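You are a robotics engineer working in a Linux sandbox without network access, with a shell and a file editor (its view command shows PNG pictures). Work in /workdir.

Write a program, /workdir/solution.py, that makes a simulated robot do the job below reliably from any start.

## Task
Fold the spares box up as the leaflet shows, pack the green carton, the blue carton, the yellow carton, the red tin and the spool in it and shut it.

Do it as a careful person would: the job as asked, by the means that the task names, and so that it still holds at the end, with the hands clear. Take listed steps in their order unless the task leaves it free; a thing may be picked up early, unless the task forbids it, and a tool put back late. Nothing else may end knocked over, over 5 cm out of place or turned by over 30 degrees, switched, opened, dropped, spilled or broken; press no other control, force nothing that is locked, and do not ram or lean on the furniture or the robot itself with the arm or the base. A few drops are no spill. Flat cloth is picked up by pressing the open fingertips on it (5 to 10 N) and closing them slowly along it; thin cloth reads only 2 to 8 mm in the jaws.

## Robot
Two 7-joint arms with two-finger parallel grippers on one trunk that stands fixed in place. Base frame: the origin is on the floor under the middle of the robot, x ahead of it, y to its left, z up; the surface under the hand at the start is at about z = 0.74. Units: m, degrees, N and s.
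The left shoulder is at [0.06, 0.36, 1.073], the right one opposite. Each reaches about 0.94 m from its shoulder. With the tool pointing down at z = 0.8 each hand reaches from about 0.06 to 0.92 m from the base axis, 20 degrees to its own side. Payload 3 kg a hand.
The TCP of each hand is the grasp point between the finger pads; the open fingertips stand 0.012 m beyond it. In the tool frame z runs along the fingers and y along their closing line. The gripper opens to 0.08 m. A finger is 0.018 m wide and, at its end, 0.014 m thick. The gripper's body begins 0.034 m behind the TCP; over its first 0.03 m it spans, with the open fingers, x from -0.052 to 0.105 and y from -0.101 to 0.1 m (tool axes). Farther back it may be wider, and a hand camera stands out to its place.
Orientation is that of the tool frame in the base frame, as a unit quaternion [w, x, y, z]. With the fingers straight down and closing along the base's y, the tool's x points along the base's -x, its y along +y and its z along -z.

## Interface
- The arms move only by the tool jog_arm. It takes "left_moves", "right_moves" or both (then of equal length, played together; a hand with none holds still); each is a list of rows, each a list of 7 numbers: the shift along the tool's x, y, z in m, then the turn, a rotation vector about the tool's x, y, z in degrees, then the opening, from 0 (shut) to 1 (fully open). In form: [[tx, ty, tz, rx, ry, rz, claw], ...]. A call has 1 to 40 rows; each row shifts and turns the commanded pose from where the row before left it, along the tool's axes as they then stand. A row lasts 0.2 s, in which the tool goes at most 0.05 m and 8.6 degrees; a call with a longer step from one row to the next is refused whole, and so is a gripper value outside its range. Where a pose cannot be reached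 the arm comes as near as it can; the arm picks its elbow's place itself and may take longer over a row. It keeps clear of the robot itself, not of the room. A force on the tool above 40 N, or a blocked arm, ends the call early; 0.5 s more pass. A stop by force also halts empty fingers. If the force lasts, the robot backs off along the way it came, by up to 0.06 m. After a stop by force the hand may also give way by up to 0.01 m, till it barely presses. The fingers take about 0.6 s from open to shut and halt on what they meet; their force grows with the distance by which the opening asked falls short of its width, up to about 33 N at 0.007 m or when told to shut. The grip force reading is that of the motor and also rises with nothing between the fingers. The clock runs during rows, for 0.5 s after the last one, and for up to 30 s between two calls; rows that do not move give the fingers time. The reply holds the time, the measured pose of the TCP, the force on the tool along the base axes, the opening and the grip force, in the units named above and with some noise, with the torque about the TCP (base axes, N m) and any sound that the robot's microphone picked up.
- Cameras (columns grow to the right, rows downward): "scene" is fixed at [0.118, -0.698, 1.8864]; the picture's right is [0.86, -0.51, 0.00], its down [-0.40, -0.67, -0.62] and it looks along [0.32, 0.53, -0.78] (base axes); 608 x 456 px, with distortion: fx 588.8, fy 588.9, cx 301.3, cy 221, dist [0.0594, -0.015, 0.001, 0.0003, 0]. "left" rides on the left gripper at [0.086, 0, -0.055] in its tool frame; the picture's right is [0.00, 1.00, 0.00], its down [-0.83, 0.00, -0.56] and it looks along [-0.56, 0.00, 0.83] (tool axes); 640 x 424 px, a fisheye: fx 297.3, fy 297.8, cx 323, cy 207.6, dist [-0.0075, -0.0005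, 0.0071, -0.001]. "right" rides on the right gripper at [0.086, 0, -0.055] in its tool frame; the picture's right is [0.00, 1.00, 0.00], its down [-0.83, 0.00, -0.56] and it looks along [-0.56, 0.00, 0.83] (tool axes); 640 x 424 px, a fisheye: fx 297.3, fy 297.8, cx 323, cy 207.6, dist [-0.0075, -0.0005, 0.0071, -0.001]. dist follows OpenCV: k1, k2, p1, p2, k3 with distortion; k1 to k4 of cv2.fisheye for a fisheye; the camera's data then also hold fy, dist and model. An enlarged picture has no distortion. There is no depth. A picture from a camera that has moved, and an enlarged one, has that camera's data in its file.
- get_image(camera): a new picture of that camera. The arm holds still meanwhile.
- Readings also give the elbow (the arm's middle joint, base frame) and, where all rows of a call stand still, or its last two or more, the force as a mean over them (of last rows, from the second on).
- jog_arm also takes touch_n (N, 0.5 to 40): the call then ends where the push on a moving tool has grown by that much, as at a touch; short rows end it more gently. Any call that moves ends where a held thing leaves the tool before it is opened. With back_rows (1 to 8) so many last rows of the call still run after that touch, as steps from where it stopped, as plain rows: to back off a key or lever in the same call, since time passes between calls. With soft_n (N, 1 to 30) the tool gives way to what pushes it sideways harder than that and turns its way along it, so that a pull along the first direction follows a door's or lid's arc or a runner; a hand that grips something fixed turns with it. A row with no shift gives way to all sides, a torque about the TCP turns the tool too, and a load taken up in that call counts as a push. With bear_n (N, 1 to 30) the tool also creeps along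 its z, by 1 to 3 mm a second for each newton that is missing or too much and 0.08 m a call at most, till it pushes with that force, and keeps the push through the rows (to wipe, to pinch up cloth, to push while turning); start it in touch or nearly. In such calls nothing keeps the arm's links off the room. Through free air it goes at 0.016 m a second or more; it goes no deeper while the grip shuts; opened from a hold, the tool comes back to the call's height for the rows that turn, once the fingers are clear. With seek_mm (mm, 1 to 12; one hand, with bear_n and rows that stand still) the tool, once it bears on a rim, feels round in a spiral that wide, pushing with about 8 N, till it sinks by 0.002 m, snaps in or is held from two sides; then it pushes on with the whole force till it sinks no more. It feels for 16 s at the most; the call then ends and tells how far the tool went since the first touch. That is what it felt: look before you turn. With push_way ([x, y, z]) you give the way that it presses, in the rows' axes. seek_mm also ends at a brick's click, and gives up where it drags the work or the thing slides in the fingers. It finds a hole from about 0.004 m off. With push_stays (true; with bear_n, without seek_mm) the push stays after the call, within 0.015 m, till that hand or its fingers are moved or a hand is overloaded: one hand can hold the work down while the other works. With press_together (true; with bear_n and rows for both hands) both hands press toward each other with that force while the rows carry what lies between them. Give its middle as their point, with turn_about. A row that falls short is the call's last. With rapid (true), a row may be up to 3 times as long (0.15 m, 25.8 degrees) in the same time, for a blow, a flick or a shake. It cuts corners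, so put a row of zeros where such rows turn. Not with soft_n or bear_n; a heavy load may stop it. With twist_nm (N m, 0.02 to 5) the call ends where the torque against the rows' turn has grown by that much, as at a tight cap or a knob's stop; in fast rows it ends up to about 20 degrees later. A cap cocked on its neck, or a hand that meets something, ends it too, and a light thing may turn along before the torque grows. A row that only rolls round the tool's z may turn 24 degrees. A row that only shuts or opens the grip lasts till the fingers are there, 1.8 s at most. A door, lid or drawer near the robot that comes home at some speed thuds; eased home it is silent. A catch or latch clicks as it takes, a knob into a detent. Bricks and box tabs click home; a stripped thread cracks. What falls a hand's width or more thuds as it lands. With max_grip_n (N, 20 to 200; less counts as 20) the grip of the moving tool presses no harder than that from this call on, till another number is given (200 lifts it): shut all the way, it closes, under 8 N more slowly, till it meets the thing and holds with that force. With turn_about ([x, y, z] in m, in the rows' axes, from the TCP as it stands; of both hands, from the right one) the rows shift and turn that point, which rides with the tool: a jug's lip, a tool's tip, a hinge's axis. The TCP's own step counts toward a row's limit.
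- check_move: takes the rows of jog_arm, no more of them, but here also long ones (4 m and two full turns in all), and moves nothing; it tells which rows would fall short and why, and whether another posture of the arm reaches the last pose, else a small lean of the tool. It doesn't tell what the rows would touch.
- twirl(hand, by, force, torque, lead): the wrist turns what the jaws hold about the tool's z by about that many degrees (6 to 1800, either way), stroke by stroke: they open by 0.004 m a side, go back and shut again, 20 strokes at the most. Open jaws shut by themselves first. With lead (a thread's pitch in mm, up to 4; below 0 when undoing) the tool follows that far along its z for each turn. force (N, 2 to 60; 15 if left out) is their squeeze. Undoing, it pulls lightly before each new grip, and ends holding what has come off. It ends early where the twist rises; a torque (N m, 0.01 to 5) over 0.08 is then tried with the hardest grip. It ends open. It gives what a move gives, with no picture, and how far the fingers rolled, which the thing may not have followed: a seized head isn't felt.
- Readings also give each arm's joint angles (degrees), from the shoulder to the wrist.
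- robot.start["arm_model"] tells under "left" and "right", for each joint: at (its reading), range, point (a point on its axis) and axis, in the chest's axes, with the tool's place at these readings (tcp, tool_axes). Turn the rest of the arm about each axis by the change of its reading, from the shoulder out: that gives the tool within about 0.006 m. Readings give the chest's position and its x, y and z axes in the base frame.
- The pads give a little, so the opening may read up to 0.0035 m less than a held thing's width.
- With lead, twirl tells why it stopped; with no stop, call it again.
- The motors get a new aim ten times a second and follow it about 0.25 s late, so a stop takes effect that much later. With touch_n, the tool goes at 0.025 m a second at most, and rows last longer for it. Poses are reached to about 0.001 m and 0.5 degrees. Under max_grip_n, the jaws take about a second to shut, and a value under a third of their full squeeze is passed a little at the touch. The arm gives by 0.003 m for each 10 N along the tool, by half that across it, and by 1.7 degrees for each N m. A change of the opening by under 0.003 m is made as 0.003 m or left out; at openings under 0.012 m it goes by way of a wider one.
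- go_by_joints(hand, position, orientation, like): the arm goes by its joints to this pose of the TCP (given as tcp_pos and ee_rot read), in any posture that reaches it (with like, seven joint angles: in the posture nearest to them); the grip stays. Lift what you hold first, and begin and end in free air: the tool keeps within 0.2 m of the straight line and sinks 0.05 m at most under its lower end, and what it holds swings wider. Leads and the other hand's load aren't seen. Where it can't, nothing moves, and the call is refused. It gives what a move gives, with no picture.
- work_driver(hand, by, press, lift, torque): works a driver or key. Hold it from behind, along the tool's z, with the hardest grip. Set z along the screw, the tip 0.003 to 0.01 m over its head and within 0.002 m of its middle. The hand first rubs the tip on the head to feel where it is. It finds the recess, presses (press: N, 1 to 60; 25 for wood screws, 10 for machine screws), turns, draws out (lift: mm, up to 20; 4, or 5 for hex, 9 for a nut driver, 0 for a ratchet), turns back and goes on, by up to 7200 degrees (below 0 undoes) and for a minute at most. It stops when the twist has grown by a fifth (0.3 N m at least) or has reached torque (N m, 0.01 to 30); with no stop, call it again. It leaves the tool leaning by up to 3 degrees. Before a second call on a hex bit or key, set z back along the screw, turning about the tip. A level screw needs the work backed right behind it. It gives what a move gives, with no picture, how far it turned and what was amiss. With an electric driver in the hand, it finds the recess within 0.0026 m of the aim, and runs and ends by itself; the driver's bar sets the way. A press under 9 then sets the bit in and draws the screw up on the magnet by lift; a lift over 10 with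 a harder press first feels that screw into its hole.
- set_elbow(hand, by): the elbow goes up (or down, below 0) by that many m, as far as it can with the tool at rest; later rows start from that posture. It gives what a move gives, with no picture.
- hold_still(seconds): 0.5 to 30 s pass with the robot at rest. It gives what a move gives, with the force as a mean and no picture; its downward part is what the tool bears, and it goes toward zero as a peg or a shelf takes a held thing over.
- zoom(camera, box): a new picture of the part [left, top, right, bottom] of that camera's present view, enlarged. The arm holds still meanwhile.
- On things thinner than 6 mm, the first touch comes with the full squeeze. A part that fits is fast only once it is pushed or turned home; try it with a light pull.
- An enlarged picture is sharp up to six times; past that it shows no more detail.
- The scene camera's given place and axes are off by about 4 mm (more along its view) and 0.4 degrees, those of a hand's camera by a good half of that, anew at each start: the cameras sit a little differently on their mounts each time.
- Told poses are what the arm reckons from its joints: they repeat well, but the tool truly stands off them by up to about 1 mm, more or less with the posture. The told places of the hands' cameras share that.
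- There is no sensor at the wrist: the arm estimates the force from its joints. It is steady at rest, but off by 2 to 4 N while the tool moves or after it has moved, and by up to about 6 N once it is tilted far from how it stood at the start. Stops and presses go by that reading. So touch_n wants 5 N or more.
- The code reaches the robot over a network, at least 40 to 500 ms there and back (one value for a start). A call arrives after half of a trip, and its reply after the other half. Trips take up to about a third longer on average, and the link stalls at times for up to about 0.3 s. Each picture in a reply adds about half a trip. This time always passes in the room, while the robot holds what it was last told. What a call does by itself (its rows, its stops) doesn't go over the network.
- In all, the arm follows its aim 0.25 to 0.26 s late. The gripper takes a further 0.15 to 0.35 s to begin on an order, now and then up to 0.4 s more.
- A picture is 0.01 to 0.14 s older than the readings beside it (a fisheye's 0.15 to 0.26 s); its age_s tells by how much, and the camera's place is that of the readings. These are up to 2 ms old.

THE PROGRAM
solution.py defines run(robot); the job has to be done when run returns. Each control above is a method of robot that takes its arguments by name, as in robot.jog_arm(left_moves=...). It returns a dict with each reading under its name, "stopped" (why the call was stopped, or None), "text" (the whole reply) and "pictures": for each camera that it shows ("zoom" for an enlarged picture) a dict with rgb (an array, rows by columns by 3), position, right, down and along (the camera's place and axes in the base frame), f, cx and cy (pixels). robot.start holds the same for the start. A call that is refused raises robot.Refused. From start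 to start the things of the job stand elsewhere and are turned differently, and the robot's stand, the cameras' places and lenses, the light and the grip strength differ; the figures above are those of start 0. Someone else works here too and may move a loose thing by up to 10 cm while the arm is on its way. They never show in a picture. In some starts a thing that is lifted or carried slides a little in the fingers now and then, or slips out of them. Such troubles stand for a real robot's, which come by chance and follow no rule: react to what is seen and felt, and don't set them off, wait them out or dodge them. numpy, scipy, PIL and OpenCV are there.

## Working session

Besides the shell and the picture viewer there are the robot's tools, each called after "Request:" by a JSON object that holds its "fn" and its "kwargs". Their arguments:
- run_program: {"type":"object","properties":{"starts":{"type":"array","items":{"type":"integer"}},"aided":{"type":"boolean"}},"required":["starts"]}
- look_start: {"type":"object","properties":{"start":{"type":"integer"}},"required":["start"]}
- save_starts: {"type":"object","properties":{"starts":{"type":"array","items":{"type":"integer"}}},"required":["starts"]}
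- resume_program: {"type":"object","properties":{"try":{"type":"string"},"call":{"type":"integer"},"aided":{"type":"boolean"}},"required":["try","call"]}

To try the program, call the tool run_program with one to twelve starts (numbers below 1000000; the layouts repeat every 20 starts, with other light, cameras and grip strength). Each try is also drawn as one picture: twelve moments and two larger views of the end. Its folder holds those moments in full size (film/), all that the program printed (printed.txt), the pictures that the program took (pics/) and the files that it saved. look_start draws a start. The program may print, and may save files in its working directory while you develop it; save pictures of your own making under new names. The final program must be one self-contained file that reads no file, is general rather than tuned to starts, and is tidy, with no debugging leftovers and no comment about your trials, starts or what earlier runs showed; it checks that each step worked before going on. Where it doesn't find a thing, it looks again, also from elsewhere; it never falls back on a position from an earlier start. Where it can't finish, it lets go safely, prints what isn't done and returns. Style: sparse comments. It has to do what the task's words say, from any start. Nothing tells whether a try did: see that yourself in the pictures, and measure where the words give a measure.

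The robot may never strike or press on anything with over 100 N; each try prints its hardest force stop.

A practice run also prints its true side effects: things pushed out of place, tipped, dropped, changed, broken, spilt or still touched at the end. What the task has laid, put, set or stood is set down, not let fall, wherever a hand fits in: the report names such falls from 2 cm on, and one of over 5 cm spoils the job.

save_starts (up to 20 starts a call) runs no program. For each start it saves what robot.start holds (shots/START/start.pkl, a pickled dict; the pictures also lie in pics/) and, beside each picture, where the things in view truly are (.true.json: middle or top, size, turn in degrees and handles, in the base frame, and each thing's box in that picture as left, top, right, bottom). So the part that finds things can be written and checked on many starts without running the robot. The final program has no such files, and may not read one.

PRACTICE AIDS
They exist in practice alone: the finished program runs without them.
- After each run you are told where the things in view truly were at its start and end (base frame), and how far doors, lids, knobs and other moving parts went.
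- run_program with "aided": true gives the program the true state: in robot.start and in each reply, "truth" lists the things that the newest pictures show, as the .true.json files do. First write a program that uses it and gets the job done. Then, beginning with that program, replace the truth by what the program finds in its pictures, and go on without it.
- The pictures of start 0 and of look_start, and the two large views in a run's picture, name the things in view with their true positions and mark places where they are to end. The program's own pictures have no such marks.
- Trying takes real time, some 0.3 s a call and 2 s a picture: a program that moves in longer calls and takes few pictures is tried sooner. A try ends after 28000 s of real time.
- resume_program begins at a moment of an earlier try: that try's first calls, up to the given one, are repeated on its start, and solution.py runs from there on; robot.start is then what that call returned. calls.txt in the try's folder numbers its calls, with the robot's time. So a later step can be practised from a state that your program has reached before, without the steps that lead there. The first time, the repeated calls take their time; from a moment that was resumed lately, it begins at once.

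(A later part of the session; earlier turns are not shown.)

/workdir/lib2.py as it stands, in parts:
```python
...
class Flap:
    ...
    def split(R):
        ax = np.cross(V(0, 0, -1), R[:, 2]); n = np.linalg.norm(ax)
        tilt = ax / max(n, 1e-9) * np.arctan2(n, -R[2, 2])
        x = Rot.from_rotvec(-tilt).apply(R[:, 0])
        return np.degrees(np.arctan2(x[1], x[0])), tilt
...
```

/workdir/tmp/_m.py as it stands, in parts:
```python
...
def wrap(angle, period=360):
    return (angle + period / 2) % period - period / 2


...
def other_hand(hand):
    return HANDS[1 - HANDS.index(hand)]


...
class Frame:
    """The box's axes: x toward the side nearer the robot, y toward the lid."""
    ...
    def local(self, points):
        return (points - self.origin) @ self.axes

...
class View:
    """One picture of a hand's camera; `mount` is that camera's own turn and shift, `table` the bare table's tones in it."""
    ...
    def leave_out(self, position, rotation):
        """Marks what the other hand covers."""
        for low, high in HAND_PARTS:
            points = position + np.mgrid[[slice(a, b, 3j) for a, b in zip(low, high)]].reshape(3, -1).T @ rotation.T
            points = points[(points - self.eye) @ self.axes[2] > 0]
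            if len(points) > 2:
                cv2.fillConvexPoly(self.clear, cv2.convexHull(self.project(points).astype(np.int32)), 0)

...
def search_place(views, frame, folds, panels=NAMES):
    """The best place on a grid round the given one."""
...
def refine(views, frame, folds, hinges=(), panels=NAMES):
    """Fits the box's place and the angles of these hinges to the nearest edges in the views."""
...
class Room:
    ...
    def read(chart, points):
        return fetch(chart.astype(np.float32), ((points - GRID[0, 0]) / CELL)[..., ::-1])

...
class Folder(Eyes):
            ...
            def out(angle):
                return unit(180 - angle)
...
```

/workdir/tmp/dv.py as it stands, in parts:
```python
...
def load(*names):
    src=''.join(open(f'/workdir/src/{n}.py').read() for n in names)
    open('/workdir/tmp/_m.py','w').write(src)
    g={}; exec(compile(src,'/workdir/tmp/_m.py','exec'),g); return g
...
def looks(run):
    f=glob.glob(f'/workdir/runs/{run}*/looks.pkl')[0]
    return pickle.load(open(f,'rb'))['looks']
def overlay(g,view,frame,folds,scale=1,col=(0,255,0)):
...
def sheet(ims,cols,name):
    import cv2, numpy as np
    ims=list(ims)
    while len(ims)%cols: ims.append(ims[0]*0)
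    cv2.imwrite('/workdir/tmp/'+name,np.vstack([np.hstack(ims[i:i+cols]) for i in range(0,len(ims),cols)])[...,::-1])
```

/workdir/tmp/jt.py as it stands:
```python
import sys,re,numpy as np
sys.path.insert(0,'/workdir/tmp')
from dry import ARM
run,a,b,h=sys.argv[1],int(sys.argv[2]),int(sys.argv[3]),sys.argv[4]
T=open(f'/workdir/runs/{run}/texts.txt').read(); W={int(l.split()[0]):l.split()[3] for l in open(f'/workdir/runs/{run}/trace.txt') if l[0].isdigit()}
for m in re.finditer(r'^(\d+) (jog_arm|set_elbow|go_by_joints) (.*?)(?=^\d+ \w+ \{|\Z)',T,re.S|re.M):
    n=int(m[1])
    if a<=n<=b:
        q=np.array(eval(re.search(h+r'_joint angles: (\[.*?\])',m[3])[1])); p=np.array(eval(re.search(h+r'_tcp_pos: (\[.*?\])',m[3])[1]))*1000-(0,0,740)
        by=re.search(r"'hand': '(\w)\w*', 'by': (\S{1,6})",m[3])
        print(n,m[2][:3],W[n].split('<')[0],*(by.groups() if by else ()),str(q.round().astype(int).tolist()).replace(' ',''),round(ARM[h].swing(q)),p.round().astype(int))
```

Request:
{"fn": "run_program", "kwargs": {"starts": [1], "aided": true}}

```text
start 1: the program ran to its end; ended at 67 s after 50 calls; force stops 0; side effects: none; picture: runs/094_start1/film.png
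truly, at the start (base frame, m): spares box middle [0.69, -0.071, 0.741], turned -178.0 degrees; green carton middle [0.586, 0.389, 0.757], turned 21.0 degrees; spares box inside top [0.69, -0.072, 0.743], turned -178.0 degrees; blue carton middle [0.615, 0.315, 0.757], turned 21.0 degrees; yellow carton middle [0.643, 0.245, 0.756], turned 21.0 degrees; red tin middle [0.635, -0.52, 0.755], turned -149.0 degrees; spool middle [0.583, -0.434, 0.756], turned -149.0 degrees; spares box right lid wing middle [0.594, -0.254, 0.741], turned to 0.0 degrees (shut 90.0, open 0.0); spares box lid flap middle [0.7, -0.328, 0.741], turned to 0.0 degrees (shut 90.0, open 0.0); spares box lid middle [0.697, -0.247, 0.741], turned to -0.0 degrees (shut 90.0, open 0.0); black spares tray middle [0.609, -0.477, 0.747], turned -149.0 degrees; spares box right back ear middle [0.581, -0.165, 0.741], turned to 0.0 degrees (shut 90.0, open 0.0); spares box back wall middle [0.693, -0.161, 0.741], turned to -0.0 degrees (shut 90.0, open 0.0); spares box left lid wing middle [0.8, -0.245, 0.741], turned to 0.0 degrees (shut 90.0, open 0.0); grey spares tray middle [0.613, 0.319, 0.747], turned 21.0 degrees; spares box right side middle [0.577, -0.075, 0.741], turned to 0.0 degrees (shut 90.0, open 0.0)
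truly, at the end (base frame, m): spares box middle [0.69, -0.071, 0.741], turned -178.0 degrees; green carton middle [0.586, 0.389, 0.757], turned 21.0 degrees; spares box inside top [0.69, -0.072, 0.743], turned -178.0 degrees; blue carton middle [0.615, 0.315, 0.757], turned 21.0 degrees; yellow carton middle [0.643, 0.245, 0.756], turned 21.0 degrees; red tin middle [0.635, -0.52, 0.755], turned -149.0 degrees; spool middle [0.583, -0.434, 0.756], turned -149.0 degrees; grey spares tray middle [0.613, 0.319, 0.747], turned 21.0 degrees; spares box right lid wing middle [0.594, -0.254, 0.741], turned to 0.0 degrees (shut 90.0, open 0.0); black spares tray middle [0.609, -0.477, 0.747], turned -149.0 degrees; spares box right back ear middle [0.581, -0.165, 0.741], turned to 0.0 degrees (shut 90.0, open 0.0); spares box lid flap middle [0.7, -0.328, 0.741], turned to 0.0 degrees (shut 90.0, open 0.0); spares box right side middle [0.577, -0.075, 0.741], turned to 0.0 degrees (shut 90.0, open 0.0); spares box lid middle [0.697, -0.247, 0.741], turned to -0.0 degrees (shut 90.0, open 0.0); spares box back wall middle [0.693, -0.161, 0.741], turned to -0.0 degrees (shut 90.0, open 0.0); spares box right front ear middle [0.573, 0.017, 0.741], turned to -0.0 degrees (shut 90.0, open 0.0)
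truly, parts that move: spares box right lid wing turns from 90 (shut) to 0 (open) degrees: 0 at the start, 0 to 0 on the way, 0 at the end; spares box lid flap turns from 90 (shut) to 0 (open) degrees: 0 at the start, 0 to 0 on the way, 0 at the end; spares box lid turns from 90 (shut) to 0 (open) degrees: -0 at the start, -0 to -0 on the way, -0 at the end; spares box right back ear turns from 90 (shut) to 0 (open) degrees: 0 at the start, 0 to 0 on the way, 0 at the end; spares box back wall turns from 90 (shut) to 0 (open) degrees: -0 at the start, -0 to -0 on the way, -0 at the end; spares box left lid wing turns from 90 (shut) to 0 (open) degrees: 0 at the start, 0 to 0 on the way, 0 at the end; spares box right side turns from 90 (shut) to 0 (open) degrees: 0 at the start, 0 to 0 on the way, 0 at the end; spares box left back ear turns from 90 (shut) to 0 (open) degrees: 0 at the start, 0 to 0 on the way, 0 at the end
   max 345 l [-105,70,88,158,-84,71,-38] e [ 0.  1. -1.] elz 436
   max 330 l [-112,29,97,164,-58,34,-50] e [-0. -0.  0.] elz 615
   max 320 l [-118,23,105,167,-52,29,-55] e [ 0. -0.  0.] elz 632
at 310 l [-121,25,106,168,-53,30,-54] e [0. 0. 0.] elz 630
   max 310 l [-121,25,106,168,-53,30,-54] e [0. 0. 0.] elz 630
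at 300 l [-126,25,110,170,-53,30,-54] e [-0. -0.  0.] elz 632
   max 300 l [-126,25,110,170,-53,30,-55] e [-0.  0.  0.] elz 632
at 290 l [-132,23,117,172,-49,27,-57] e [ 1. -0. -0.] elz 639
   max 290 l [-132,23,117,172,-49,27,-58] e [ 1. -0.  0.] elz 639
   max 345 r [-105,70,88,159,-84,71,-37] e [ 0. -1. -1.] elz 439
   max 330 r [-113,25,100,165,-54,31,-53] e [-1.  0. -0.] elz 624
   max 320 r [-118,23,105,167,-52,29,-55] e [0. 0. 0.] elz 632
at 310 r [-121,25,106,168,-53,30,-55] e [ 1. -1. -0.] elz 629
   max 310 r [-121,25,106,168,-52,30,-55] e [ 1. -0. -0.] elz 629
at 300 r [-127,24,111,170,-52,29,-55] e [0. 0. 0.] elz 634
   max 300 r [-127,24,111,170,-52,29,-55] e [0. 0. 0.] elz 634
at 290 r [-131,25,114,172,-53,29,-55] e [-0. -0.  0.] elz 634
   max 290 r [-131,25,114,172,-53,29,-55] e [-0. -0.  0.] elz 634
```

```bash
cd /workdir; grep -A22 "^186 set_elbow" runs/093_start64/texts.txt | cut -c1-300 | grep -v "^left_\|^right_\|^chest" | head; python3 - <<'E'
import json,glob,numpy as np
for i in range(20):
    T={}
    for f in glob.glob(f'/workdir/shots/{i}/pics/*.true.json'):
        t=json.load(open(f)); t=t if isinstance(t,list) else t.get('things',t); T.update({x['name']:x for x in t})
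    print(i,[round(np.hypot(T[n]['centre'][0]*1000-60,abs(T[n]['centre'][1])*1000-360)) for n in ('green carton','blue carton','yellow carton','red tin','spool') if n in T],end='; ')
E
sed -n '/^# *shut the lid/,$p;/# shut the lid/,$p' runs/093_start60/trace.txt | grep -v " set \| watch\| get " | head -24 | cut -c1-230
```

```text
186 set_elbow {'hand': 'left', 'by': -0.12023028380981861} t: 354.6
left hand out of reach, approached as far as the arm can: row 1
187 jog_arm {} t: 356.5
0 [500, 557, 615, 387, 487]; 1 [527, 557, 594, 597, 528]; 2 [312, 388, 461, 356, 399]; 3 [760, 681, 609, 581, 486]; 4 [630, 555, 487, 533, 438]; 5 [418, 458, 505, 568, 472]; 6 [581, 501, 426, 571, 665]; 7 [688, 642, 605, 511, 607]; 8 [525, 450, 382, 462, 558]; 9 [714, 710, 716, 629, 529]; 10 [454, 532, 605, 482, 382]; 11 [652, 629, 616, 603, 702]; 12 [556, 573, 596, 388, 378]; 13 [541, 514, 499, 548, 448]; 14 [548, 558, 576, 444, 453]; 15 [549, 629, 705, 440, 538]; 16 [406, 436, 477, 419, 410]; 17 [425, 503, 576, 461, 464]; 18 [480, 498, 525, 570, 478]; 19 [449, 497, 548, 396, 392];    # shut the lid
834 t1370 jog hold:1090<shut_lid:1298 l[0.1,-69.1,251.8] e[0.1,-1.0,-0.2] F[-1,1,-3] g80 r[-0.2,258.0,252.3] e[-0.2,-1.0,0.3] F[0,0,1] g80 | box[0,0,0]
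836 t1372 jog hold:1090<shut_lid:1298 l[0.3,-67.5,135.7] e[0.3,0.6,-0.1] F[-2,0,-2] g80 r[0.2,258.5,212.9] e[0.2,-0.5,-0.1] F[0,2,2] g80 | box[0,0,0]
837 t1376 jog hold:1091<shut_lid:1298 l[0.1,-67.5,64.7] e[0.1,0.6,-0.1] F[-2,0,-1] g80 | box[0,0,0]
838 t1378 jog hold:1093<shut_lid:1298 l[0.1,-67.8,61.1] e[0.1,0.3,1.3] F[-2,1,1] g80 | box[0,0,0]
839 t1380 jog press:249<hold:1094 l[-0.0,-67.8,60.7] e[-0.0,0.3,0.9] F[4,2,20] g80 | box[0,0,0]
840 t1381 jog confirm:982<confirm:1718 r[0.5,258.8,213.4] e[0.5,-0.2,0.4] F[0,2,2] g80 | box[0,0,0]
   # confirm 0.38 [ 0.5 -0.7  0. ]
842 t1383 jog shut_lid:1304<attempt:1632 r[0.4,259.9,105.4] e[0.4,-0.2,-0.0] F[0,2,1] g80 | box[0,0,0]
843 t1388 jog shut_lid:1306<attempt:1632 r[0.7,29.2,109.4] e[0.7,0.0,1.6] F[-2,2,4] g80 | top=90 inn=89 lid=43 box[0,0,0]
844 t1390 jog release:257<tuck_flap:1315 l[0.5,-67.5,70.5] e[0.5,0.3,-10.2] F[-2,0,-2] g80 | box[0,0,0]
845 t1392 jog tuck_flap:1316<shut_lid:1307 l[0.3,-132.7,119.6] e[0.3,-0.1,0.4] F[-1,0,-2] g80 | bac=91 nbe=90 fbe=90 box[0,0,0]
846 t1394 jog tuck_flap:1317<shut_lid:1307 r[1.0,27.2,80.6] e[1.0,0.2,0.8] F[0,0,2] g80 | lid=64 box[0,0,0]
847 t1394 jog confirm:982<confirm:1718 l[-0.1,-132.3,119.8] e[-0.1,0.2,0.6] F[-1,0,-1] g80 | box[0,0,0]
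   # confirm 0.28 [2.2 2.9 0. ]
849 t1396 jog tuck_flap:1322<shut_lid:1307 l[-0.4,-102.6,80.4] e[-0.4,0.0,0.8] F[0,0,0] g80 | box[2,3,0]
850 t1399 jog tuck_flap:1323<shut_lid:1307 l[0.2,-68.7,60.5] e[0.2,-0.6,-0.1] F[0,-3,-2] g80 | fla=87 box[2,3,0]
851 t1402 jog tuck_flap:1324<shut_lid:1307 r[2.6,29.2,71.3] e[0.4,-0.8,13.5] F[-4,4,26] g80 | lid=76 fla=94 box[2,3,0]
852 t1404 jog tuck_flap:1325<shut_lid:1307 l[-0.3,-73.4,61.1] e[-0.3,0.2,0.5] F[-1,0,-1] g80 | bac=89 box[2,3,0]
853 t1406 jog tuck_flap:1326<shut_lid:1307 l[-0.2,-180.4,132.0] e[-0.2,0.1,0.4] F[-1,0,-1] g80 | fla=92 box[2,3,0]
854 t1407 jog tuck_flap:1327<shut_lid:1307 r[2.7,29.1,71.2] e[0.5,-0.8,16.4] F[-3,6,31] g80 | box[2,3,0]
855 t1409 jog tuck_flap:1328<shut_lid:1307 r[3.0,30.0,75.9] e[0.7,0.0,1.1] F[-1,2,0] g80 | lid=70 fla=60 box[2,3,0]
856 t1416 jog shut_lid:1310<attempt:1632 r[2.3,263.5,179.1] e[-0.0,0.4,0.3] F[-1,0,-1] g80 | lid=44 box[2,3,0]
   # look 2 fit 0.48 bac=44 lid=54 fla=53 err [ 0.8  0.6 -0.5] ['bac=44/89']
```

```bash
cd /workdir; grep -E "^(87[5-9]|88[0-9]|89[0-9]|90[01]) |# confirm" runs/093_start60/trace.txt | grep -v " set \| watch\| get " | awk '/^87[5-9]/{f=1} f' | head -19 | cut -c1-160 | sed 's/<[a-z_]*:[0-9]*//'; echo; grep -E -A1 "jog (set_down|confirm).*stow" runs/093_start60/trace.txt | grep -v "^--\| get " | grep -B2 -A0 "STOP" | cut -c1-150| sed 's/<[a-z_]*:[0-9]*//' | tail -16; grep "# find" runs/093_start60/trace.txt | cut -c1-130
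```

```text
875 t1447 jog release:257 l[-0.2,-68.3,70.5] e[0.3,0.4,-9.8] F[-1,1,-3] g80 | bac=75 box[0,1,0]
876 t1449 jog tuck_flap:1316 l[0.4,-132.8,119.2] e[0.4,-0.3,0.0] F[-1,-1,-2] g80 | nbe=88 fbe=88 fw=86 box[0,1,0]
877 t1451 jog tuck_flap:1317 r[0.7,27.7,79.6] e[0.7,0.7,-0.2] F[-3,1,4] g80 | bac=84 lid=73 box[0,1,0]
878 t1452 jog confirm:982 l[0.3,-132.7,119.2] e[0.3,-0.1,0.0] F[-1,0,-1] g80 | box[0,1,0]
   # confirm 0.29 [2.  2.5 0. ]
880 t1454 jog tuck_flap:1322 l[0.6,-103.3,79.8] e[0.6,-0.7,0.2] F[0,0,-1] g80 | box[2,3,0]
881 t1456 jog tuck_flap:1323 l[0.6,-68.8,60.8] e[0.6,-0.7,0.2] F[1,-1,-2] g80 | fla=81 box[2,3,0]
882 t1459 jog tuck_flap:1324 r[2.3,30.0,71.4] e[0.3,0.6,13.6] F[-2,7,30] g80 | bac=86 lid=79 fla=88 box[2,3,0]
883 t1461 jog tuck_flap:1325 l[0.7,-73.2,61.5] e[0.7,0.4,0.9] F[0,0,-1] g80 | box[2,3,0]
884 t1464 jog tuck_flap:1326 l[0.2,-180.0,131.9] e[0.2,0.5,0.3] F[-1,1,0] g80 | box[2,3,0]
885 t1465 jog tuck_flap:1327 r[2.4,30.1,71.3] e[0.4,0.6,16.5] F[-2,7,34] g80 | box[2,3,0]
886 t1467 jog tuck_flap:1328 r[3.1,30.1,74.7] e[1.1,0.7,-0.1] F[-1,1,0] g80 | box[2,3,0]
887 t1471 jog shut_lid:1310 r[3.2,159.4,179.2] e[1.1,0.3,0.4] F[-1,0,0] g80 | box[2,3,0]
896 t1484 jog hold:1090 l[-0.6,-67.5,252.1] e[-0.6,0.6,0.1] F[-2,0,-2] g80 r[-0.3,259.0,251.2] e[-0.3,-0.0,-0.8] F[-1,1,2] g80 | box[1,1,0]
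898 t1486 jog hold:1090 l[0.2,-68.0,136.0] e[0.2,0.2,0.2] F[-2,0,-2] g80 r[-0.1,259.0,212.8] e[-0.1,-0.0,-0.2] F[-1,2,2] g80 | box[1,1,0]
899 t1490 jog hold:1091 l[0.4,-68.9,64.7] e[0.4,-0.8,-0.1] F[-2,-2,-2] g80 | fla=84 box[1,6,0]
900 t1492 jog hold:1093 l[0.5,-68.6,60.2] e[0.5,-0.5,0.4] F[-1,0,-1] g80 | fla=82 box[1,8,0]
901 t1493 jog press:249 l[-0.5,-70.8,51.6] e[-0.5,-2.7,-8.2] F[0,-3,13] g80 | nbe=86 fbe=87 box[1,9,0]
   # confirm 0.46 [ 0.7 -0.6  0. ]

582 t966 set spread:217
609 t1010 jog set_down:1491 l[-42.8,38.4,23.4] e[-0.8,-0.6,2.9] F[0,0,1] g40 | box[1,1,-0] STOP stopped in row 2 (left hand): the force on t
--
641 t1065 jog set_down:1495 r[40.2,-27.8,69.8] e[1.2,0.2,-0.7] F[-1,1,1] g48 | box[0,-2,1]
642 t1067 jog watch:919 l[230.5,-216.5,270.3] e[-0.6,0.6,0.3] F[-1,0,0] g80 r[6.7,80.2,251.9] e[0.7,0.5,-0.1] F[-1,1,2] g80 | box[0,-2,1]
674 t1114 jog set_down:1491 r[-40.1,-29.9,21.8] e[1.9,-0.9,1.3] F[-1,1,2] g41 | box[-1,-1,0] STOP stopped in row 2 (right hand): the force o
--
676 t1118 jog set_down:1495 r[-40.2,-29.1,71.3] e[-0.1,0.8,-0.5] F[-1,1,1] g46 | box[-1,-1,0]
677 t1120 jog watch:919 l[228.2,-218.8,270.0] e[0.0,0.3,-0.1] F[-2,0,0] g80 r[-45.8,78.5,252.5] e[0.6,-0.2,0.5] F[-1,1,2] g80 | box[-1,-1,0]
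703 t1160 jog set_down:1491 l[-4.3,5.1,46.6] e[-0.3,0.6,26.1] F[0,0,-1] g28 | box[1,0,0] STOP stopped in row 2 (left hand): the force on the
704 t1162 jog stow:1522 l[-3.5,4.6,46.5] e[0.7,-0.5,-0.1] F[0,0,-1] g28 | box[1,0,0]
742 t1223 jog set_down:1491 l[-3.3,5.2,44.0] e[0.7,0.7,23.5] F[0,1,-1] g28 | box[1,0,0] STOP stopped in row 2 (left hand): the force on the 
743 t1224 jog stow:1522 l[-3.5,5.4,44.1] e[-0.2,0.1,0.1] F[0,1,-1] g28 | box[1,0,0]
782 t1286 jog set_down:1491 l[-4.1,3.9,45.2] e[-0.1,-0.6,24.7] F[-1,1,2] g28 | box[1,0,0] STOP stopped in row 2 (left hand): the force on th
783 t1288 jog stow:1522 l[-4.1,3.8,45.1] e[0.1,-0.1,-0.1] F[0,1,2] g28 | box[1,0,0]
822 t1351 jog set_down:1491 l[-2.7,4.9,22.4] e[1.3,0.4,1.9] F[-1,-1,0] g28 | box[1,0,0] STOP stopped in row 2 (left hand): the force on the 
   # find blue carton 1 score 0.78 (48, 36, 26) local [ 135. -327.    0.] err [0.5 0.8] -0 z17 tilt0
   # find yellow carton 1 score 0.66 (40, 32, 24) local [  60. -319.    0.] err [0.7 0.5] -0 z16 tilt0
   # find red tin 1 score 0.60 (44, 44, 22) local [-110.  418.    0.] err [0.3 0.3] 83 z15 tilt0
   # find spool 3 score 0.33 (42, 42, 24) local [-197.  371.    0.] err [-0.3  0.1] 83 z16 tilt0
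   # find green carton 1 score 0.65 (75, 28, 26) local [ 212. -337.    0.] err [0.7 0.3] -0 z17 tilt0
   # find green carton 1 score 0.72 (75, 28, 26) local [ 213. -336.    0.] err [ 1.  -0.1] -0 z17 tilt0
   # find green carton 1 score 0.73 (75, 28, 26) local [ 214. -336.    0.] err [0.7 0.5] -0 z17 tilt0
   # find green carton 1 score 0.71 (75, 28, 26) local [ 213. -336.    0.] err [1.4 0.2] -0 z17 tilt0
```

```bash
cd /workdir; cat src/f_things.py; sed -n '/^def refine/,/^def calibrate/p' src/d_fit.py | head -120
```

```text
WHITE = (0., -0.26, 0.)
# In packing order: name, size, colour counted from the table's, and place across the box.
THINGS = (('blue carton', (48, 36, 26), (-0.25, -0.95, -0.05), 38),
          ('yellow carton', (40, 32, 24), (0.05, 0.65, 0.26), -42),
          ('red tin', (44, 44, 22), (-0.6, 0.62, -0.56), 39),
          ('spool', (42, 42, 24), WHITE, -42),
          ('green carton', (75, 28, 26), (-0.3, -0.4, 0.26), -4))


def likeness(tones, colour):
    """How much each cell shows this colour, paler or deeper."""
    chroma, wanted = tones[..., 1:] - np.float32(WHITE[1:]), np.float32(colour[1:]) - np.float32(WHITE[1:])
    if colour != WHITE:
        chroma *= np.clip(np.linalg.norm(wanted) / (np.linalg.norm(chroma, axis=-1, keepdims=True) + 1e-6), 0.6, 1.5)
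    off = (chroma - wanted) / np.float32((0.2 if colour == WHITE else 0.33, 0.14))
    return np.exp(np.minimum(tones[..., 0] - colour[0], 0.2) - dot(off, off))


def stencil(size, yaw, cell, label):
    """A soft mask that weighs a thing's top against its surroundings, or a label against its border."""
    half = int((np.hypot(*size[:2]) / 2 + 9) / cell)
    points = np.moveaxis(np.mgrid[-half:half + 1, -half:half + 1], 0, -1) * cell
    x, y = abs(points @ unit(yaw)), abs(points @ unit(yaw + 90))
    top = np.hypot(x, y) - size[0] / 2 if size[0] == size[1] else np.maximum(x - size[0] / 2, y - size[1] / 2)
    borders = (np.maximum(x - 0.43 * size[0], y - 0.32 * size[1]), top) if label else (top, top - 7)
    inner, outer = (np.clip(0.5 - d / cell, 0, 1) for d in borders)
    return (inner / inner.sum() - (outer - inner) / (outer - inner).sum()).astype(np.float32)


def square(centre, half, cell):
    return np.moveaxis(np.mgrid[-half:half + cell:cell, -half:half + cell:cell], 0, -1) + centre[:2]


class Thing:
    """One of the things to pack, with its place and its size as it lies."""

    def __init__(self, name, size, colour, across):
        self.name, self.upright, self.size, self.colour, self.across = name, size, size, colour, across
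        self.round, self.long = size[0] == size[1], size[0] > 60
        self.place, self.home, self.misses = vec(0, 0, 0), None, 0
        self.tumbled = self.astray = False

    def lies(self):
        a, b, c = self.upright
        return [(a, b, c), (a, c, b), (b, c, a)][:3 - self.round if self.tumbled else 1]

    def outline(self):
        half = vec(*self.size[:2]) / 2
        ring = unit(np.arange(0, 360, 15))
        ring = ring * half if half[0] == half[1] else np.clip(1.42 * ring, -1, 1) * half
        return Frame(self.place, 1).world(lifted(ring, self.size[2] + 4))

    def scan(self, view, size, grid, yaws, others, room):
        """The best (score, x, y, yaw) for a top of this size on a grid of points."""
        cell = grid[1, 0, 0] - grid[0, 0, 0]
        pixels = view.project(lifted(grid, min(size[2], 32 if self.round else 80) + 3.5))
        tones = fetch(view.tones, pixels) - view.table
        seen = view.sees(pixels) & (np.linalg.norm(grid - view.eye[:2], axis=-1) < 1.7 * view.eye[2])
        seen = ndimage.minimum_filter(seen, int(0.8 * size[1] / cell))
        if room:
            seen &= room.read(room.tall, grid) > 6
        colour, white = likeness(tones, self.colour), likeness(tones, WHITE)
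        for other in others:
            colour *= np.linalg.norm(grid - other.place[:2], axis=-1) > 22 * (self.colour == WHITE)
        if self.round and (self.tumbled or self.colour != WHITE):  # lettering and the spool's waist are filled in
            disc = cv2.getStructuringElement(cv2.MORPH_ELLIPSE, [int(14 / cell) * 2 + 1] * 2)
            colour = cv2.morphologyEx(colour, cv2.MORPH_CLOSE, disc)
        best = (0, 0, 0, 0)
        for yaw in yaws[:1] if size[0] == size[1] else yaws:
            score = 0
            if self.round or self.tumbled:
                score = cv2.filter2D(colour, -1, stencil(size, yaw, cell, False))
            if not self.round and size[0] == self.upright[0]:
                mask = stencil(size, yaw, cell, True)
                border, label = (np.maximum(cv2.filter2D(image, -1, mask), 0) for image in (-colour, white))
                score = np.maximum(score, 1.4 * np.sqrt(border * label))
            at = np.unravel_index(np.argmax(score * seen), seen.shape)
            best = max(best, (score[at] * seen[at], *grid[at], yaw))
        return best

    def spot(self, views, grid, others, room, least):
        """Takes the place and the lie that the views show best; tells whether they show it at all."""
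        found = []
        for view in views:
            for size in self.lies():
                score, *place = self.scan(view, size, grid, np.arange(0, 180, 12), others, room)
                if score > 0:
                    close = square(place, size[0] / 2 + 24, 0.6)
                    found.append((self.scan(view, size, close, place[2] + np.arange(-9, 9.1, 1.5), others, room), size))
        (self.score, *place), size = max(found, default=((0,), None))
        if self.score > least:
            self.place, self.size = vec(*place), size
        return self.score > least
def refine(views, frame, folds, hinges=(), panels=NAMES):
    """Fits the box's place and the angles of these hinges to the nearest edges in the views."""
    start, folds = vec(*frame.place, *(folds[name] for name in hinges)), dict(folds)
    change = np.zeros_like(start)
    for windows in ((3, 2, 2), (2, 1.5), (1.5, 1.5)):
        traces = [Trace(view, frame, folds, 6, panels) for view in views]
        slopes = [np.column_stack([place_slopes(t, frame, folds)] + [t.shift(frame, {**folds, name: folds[name] + 1}) for name in hinges])
                  for t in traces]
        change += best_fit(np.concatenate(slopes), np.concatenate([t.answers for t in traces]),
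                           vec(5, 5, 2, *[4] * len(hinges)), windows, change)
        frame = Frame((start + change)[:3], frame.mirror)
        folds.update(zip(hinges, (start + change)[3:]))
    return frame, folds


def answers_at(views, frame, folds, panels=NAMES, slack=0):
    return np.concatenate([Trace(view, frame, folds, slack, panels).answers.max(1) for view in views])


def agreement(views, frame, folds, panels=NAMES):
    """The mean answer of the pictures at the marks."""
    answers = answers_at(views, frame, folds, panels)
    return np.sum(answers) / (len(answers) + 20)


def possible_folds(name, folds):
    """The ways in which a panel may stand after it was worked at."""
    if name == 'front':
        return [dict(front=a, top=min(0.55 * curl, 88), inner=curl - min(0.55 * curl, 88))
                for a in range(0, 97, 4) for curl in range(0, min(20 + 3 * a, 190), 8)]
    if name == 'back':
        return [dict(back=a, lid=total - a, flap=np.interp(total, (162, 176), (min(folds['flap'], 60), 87)))
                for total in np.arange(0, 185, 2.5) for a in range(0, 91, 10) if 0 <= total - a <= 1.2 * a + 10 and total - a < 97]
    if 'side' in name:
        ears = [ear for ear in family(name)[1:] if folds[ear] < 20]
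        return [{name: a, **dict.fromkeys(ears, -a / 8)} for a in range(0, 121, 5)]
    return [{name: a} for a in range(-32 if 'ear' in name else 0, 141, 4)]


def search_folds(views, frame, folds, name):
    """The box's place and angles, with this panel standing in whichever way shows best."""
    trials, panels = possible_folds(name, folds), family(name)
    scores = [np.sum(answers_at(views, frame, {**folds, **trial}, panels, 3) - 0.3) for trial in trials]
    chosen = [{hinge: folds[hinge] for hinge in trials[0]}]
    for i in np.argsort(scores)[::-1]:
        if len(chosen) < 5 and all(max(abs(trials[i][h] - other[h]) for h in other) > 7 for other in chosen):
            chosen.append(trials[i])
    fits = [refine(views, frame, {**folds, **trial}, list(trial)) for trial in chosen]
    return max(fits, key=lambda fit: np.sum(answers_at(views, *fit) - 0.2))


def fit_box(views, guesses, folds, moved, loose):
    """Agreement, place and angles of the box, of which one panel may have been moved and the loose ones may have shifted."""
    steady = [name for name in NAMES if not moved or name not in family(moved)]
    frames = [refine(views, search_place(views, frame, folds, steady), folds, (), steady)[0] for frame in guesses]
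    frame = max(frames, key=lambda frame: agreement(views, frame, folds, steady))
    if moved:
        frame, folds = search_folds(views, frame, folds, moved)
    frame, folds = refine(views, frame, folds, [name for name in loose if abs(folds[name]) > 3])
    return agreement(views, frame, folds), frame, folds


def calibrate(views, frame, mounts):
```

```bash
cd /workdir; cat tmp/dv.py; cat > tmp/tk.py <<'E'
import glob,re
for f in sorted(glob.glob('/workdir/runs/0[5-9]*/trace.txt')):
    L=open(f).read().split('\n')
    for i,l in enumerate(L):
        if 'confirm' in l and '#' in l and any('tuck_flap' in x for x in L[i-4:i]):
            pre=[re.search(r'box\[(.*?)\]',x) for x in L[i-4:i]]; pre=[p[1] for p in pre if p]; post=re.search(r'box\[(.*?)\]',L[i+1]) if i+1<len(L) else None
            down=L[i+3] if i+3<len(L) else ''; e=re.search(r'e\[.*?,.*?,(.*?)\] F\[.*?,.*?,(.*?)\]',down)
            print(f.split('/')[3][:11],l.split()[2],'true',pre[-1:] and pre[-1],'err',post and post[1],e and e.groups(),end=' | ')
E
python3 tmp/tk.py
```

```text
import sys, pickle, glob, os, time
sys.path.insert(0,'/workdir')
def load(*names):
    src=''.join(open(f'/workdir/src/{n}.py').read() for n in names)
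    open('/workdir/tmp/_m.py','w').write(src)
    g={}; exec(compile(src,'/workdir/tmp/_m.py','exec'),g); return g
def surveys():
    for f in sorted(glob.glob('/workdir/runs/0[45][09]_start*/data.pkl')):
        D=[d for d in pickle.load(open(f,'rb')) if d['tag']!='z1']
        T={t['name']:t for d in D for t in d['truth']}
        yield f.split('/')[-2][9:], D, T
def looks(run):
    f=glob.glob(f'/workdir/runs/{run}*/looks.pkl')[0]
    return pickle.load(open(f,'rb'))['looks']
def overlay(g,view,frame,folds,scale=1,col=(0,255,0)):
    import cv2, numpy as np
    im=cv2.resize(view.picture['rgb'],None,fx=scale,fy=scale,interpolation=cv2.INTER_CUBIC)
    if frame is None: return im
    fr=g['panel_frames'](folds); eye=frame.local(view.eye)
    for (R,t),(*_,o) in zip(fr.values(),g['PANELS'].values()):
        for a,b in zip(o,np.roll(o,-1,0)):
            n=max(2,int(np.linalg.norm(b-a)/6)); p=g['lifted'](np.linspace(a,b,n),1.5)@R.T+t
            px=view.project(frame.world(p))[~g['hidden'](p,eye,fr)]
            for q in (px+0.5)*scale-0.5: cv2.circle(im,tuple(int(v) for v in np.round(q)),0 if scale<2 else 1,col,-1)
    return im
def sheet(ims,cols,name):
    import cv2, numpy as np
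    ims=list(ims)
    while len(ims)%cols: ims.append(ims[0]*0)
    cv2.imwrite('/workdir/tmp/'+name,np.vstack([np.hstack(ims[i:i+cols]) for i in range(0,len(ims),cols)])[...,::-1])
081_start47 0.25 true -2,0,-0 err -1,2,0 ('4.2', '6') | 091_start61 0.27 true -1,-2,-0 err 0,-1,-2 ('7.9', '13') | 093_start60 0.28 true 0,0,0 err 2,3,0 ('13.5', '26') | 093_start60 0.29 true 0,1,0 err 2,3,0 ('13.6', '30') | 
```

```bash
cd /workdir; grep "tuck_flap" runs/091_start61/trace.txt | cut -c1-160 | sed 's/<[a-z_]*:[0-9]*//'; cat > tmp/tk2.py <<'E'
from dv import *
import numpy as np, cv2
G=load('a_base','b_model','c_view','d_fit'); globals().update(G)
ims=[]
for run in ('081_start47','091_start61','093_start60'):
    for L in looks(run):
        if L['tag'][:2]==('confirm',14):
            h,p=L['pics'][-1]; o=other_hand(h); v=View(h,p,L['mounts'][h],L['table'][h],L['hands'][h][2]); v.leave_out(*L['hands'][o][:2])
            T=Frame(L['place'],L['mirror']); box=Frame(L['was'][0],L['mirror']); F=L['was'][1]; out=[]
            for panels in (('front','top'),('top',),('front',),('front','top','inner','near side','far side'),('floor','front','top','near side','far side')):
                b=refine([v],search_place([v],box,F,panels),F,(),panels)[0]; out.append(str(np.r_[T.local(b.origin)[:2],wrap(b.place[2]-T.place[2])].round(1)))
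            print(run,T.local(box.origin).round(1),*out); ims.append(overlay(G,v,T,F,2)[250:750,200:1100])
sheet(ims[1:3],2,'x.png')
E
cd tmp; python3 tk2.py
```

```text
525 t1068 jog release:232 l[0.5,-67.9,67.7] e[1.0,0.1,-12.9] F[1,0,-1] g80 | bac=91 box[-1,-2,-0]
526 t1070 jog tuck_flap:1286 l[-0.3,-132.6,117.9] e[-0.3,-0.0,-1.3] F[2,0,0] g80 | nbe=90 fbe=90 box[-1,-2,-0]
527 t1072 jog tuck_flap:1287 r[-0.7,26.1,81.8] e[-0.7,-0.9,2.0] F[0,-1,3] g80 | lid=62 nw=87 box[-1,-2,-0]
530 t1075 jog tuck_flap:1292 l[-0.6,-102.1,78.7] e[-0.6,0.4,-0.9] F[-1,0,0] g80 | box[0,-1,-2]
531 t1078 jog tuck_flap:1293 l[0.2,-69.2,58.6] e[0.2,-1.1,-2.0] F[-2,-4,-1] g80 | fla=94 box[0,-1,-2]
532 t1081 jog tuck_flap:1294 r[1.3,26.9,65.7] e[-1.2,-1.2,7.9] F[1,2,13] g80 | bac=86 lid=86 box[-0,-0,-2]
533 t1083 jog tuck_flap:1295 l[0.2,-73.6,59.8] e[0.2,-0.0,-0.8] F[-1,0,1] g80 | lid=93 fla=86 box[-0,-0,-1]
534 t1084 jog tuck_flap:1296 l[0.2,-180.2,130.2] e[0.2,0.4,-1.4] F[0,0,1] g80 | box[-0,-0,-1]
535 t1086 jog tuck_flap:1297 r[1.5,26.7,58.7] e[-1.0,-1.5,3.9] F[1,0,6] g80 | lid=95 fla=85 box[-0,-0,-1]
536 t1088 jog tuck_flap:1298 r[1.3,27.2,75.0] e[-1.2,-1.0,0.2] F[2,-1,-3] g80 | box[-0,-0,-2]
081_start47 [ 1.8 -0.5  0. ] [ 1.3 -2.  -0.1] [ 1.3 -2.3 -0.1] [ 2.6  0.7 -0. ] [ 1.4 -1.9 -0.2] [ 1.4 -1.9 -0.2]
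091_start61 [1.1 2.1 0. ] [-0.5  0.9  2.1] [ 1.7 -2.1  0.2] [0.3 2.5 0.2] [0.6 2.4 0.3] [0.7 2.4 0.3]
093_start60 [-0.1 -0.4  0. ] [-2.4 -3.3 -0.3] [ 1.2 -3.3 -0.4] [-0.1  0.9 -0.4] [-1.4 -3.2 -0.3] [-1.3 -3.2 -0.3]
093_start60 [-0.4 -0.9  0. ] [-2.4 -3.4 -0.4] [ 1.2 -3.5 -0.4] [-0.5  0.4 -0.3] [-2.  -1.4  1. ] [-2.  -1.4  1.1]
```

View /workdir/tmp/x.png

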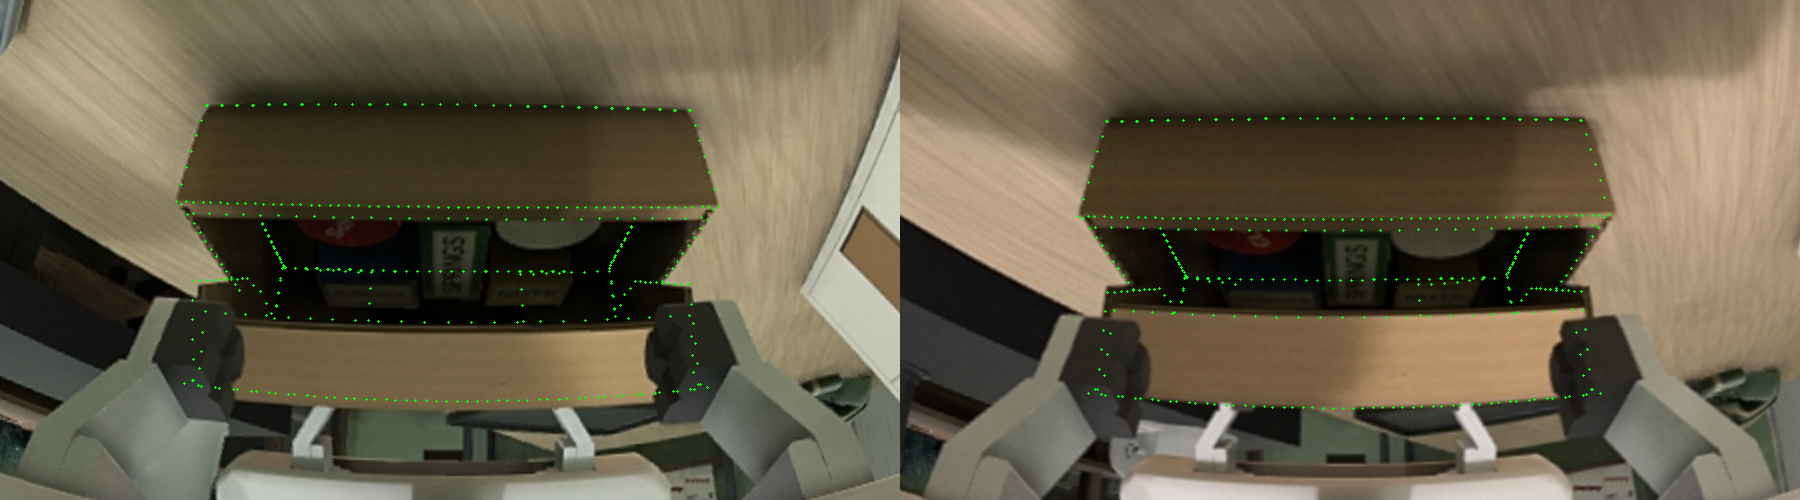

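```bash
cd /workdir; for r in 093_start60 093_start62; do for h in left right; do python3 tmp/jt.py $r 560 830 $h | grep -E "carry" | awk 'NR%2==0' | awk '{print $1,$4,$5,$6,$7,$8,$9}' | head -7 | grep -v "\[-11[78],7"; done; done
```

```text
576 [-38,82,80,120,-88,77,-40] 79 [513 46 79] 
606 [-26,80,77,103,-83,75,-46] 74 [582 4 78] 
670 [-116,74,114,150,-61,88,-84] 74 [420 431 270] 
699 [-88,78,75,128,-90,70,-89] 73 [552 456 45] 
705 [-35,79,78,112,-84,75,-46] 75 [565 52 76] 
738 [-89,79,75,129,-91,72,-89] 75 [549 455 43] 
576 [-115,77,114,150,-63,90,-21] 78 [ 420 -432 270]
635 [-12,78,71,82,-75,73,-47] 68 [646 42 75] 
670 [-79,77,74,131,-90,70,-16] 73 [ 547 -361 44]
738 [-115,77,114,150,-63,90,-22] 77 [ 420 -432 270]
597 [-61,75,80,144,-89,72,-30] 74 [432 152 79] 
629 [-50,72,77,129,-84,69,-36] 69 [506 122 78] 
682 [-116,74,114,150,-61,88,-76] 74 [419 433 270] 
629 [-116,73,114,150,-61,87,-31] 73 [ 420 -432 270]
657 [5,81,71,71,-74,76,-60] 70 [589 161 74] 
682 [-71,77,75,147,-95,71,9] 75 [ 430 -219 45]
```

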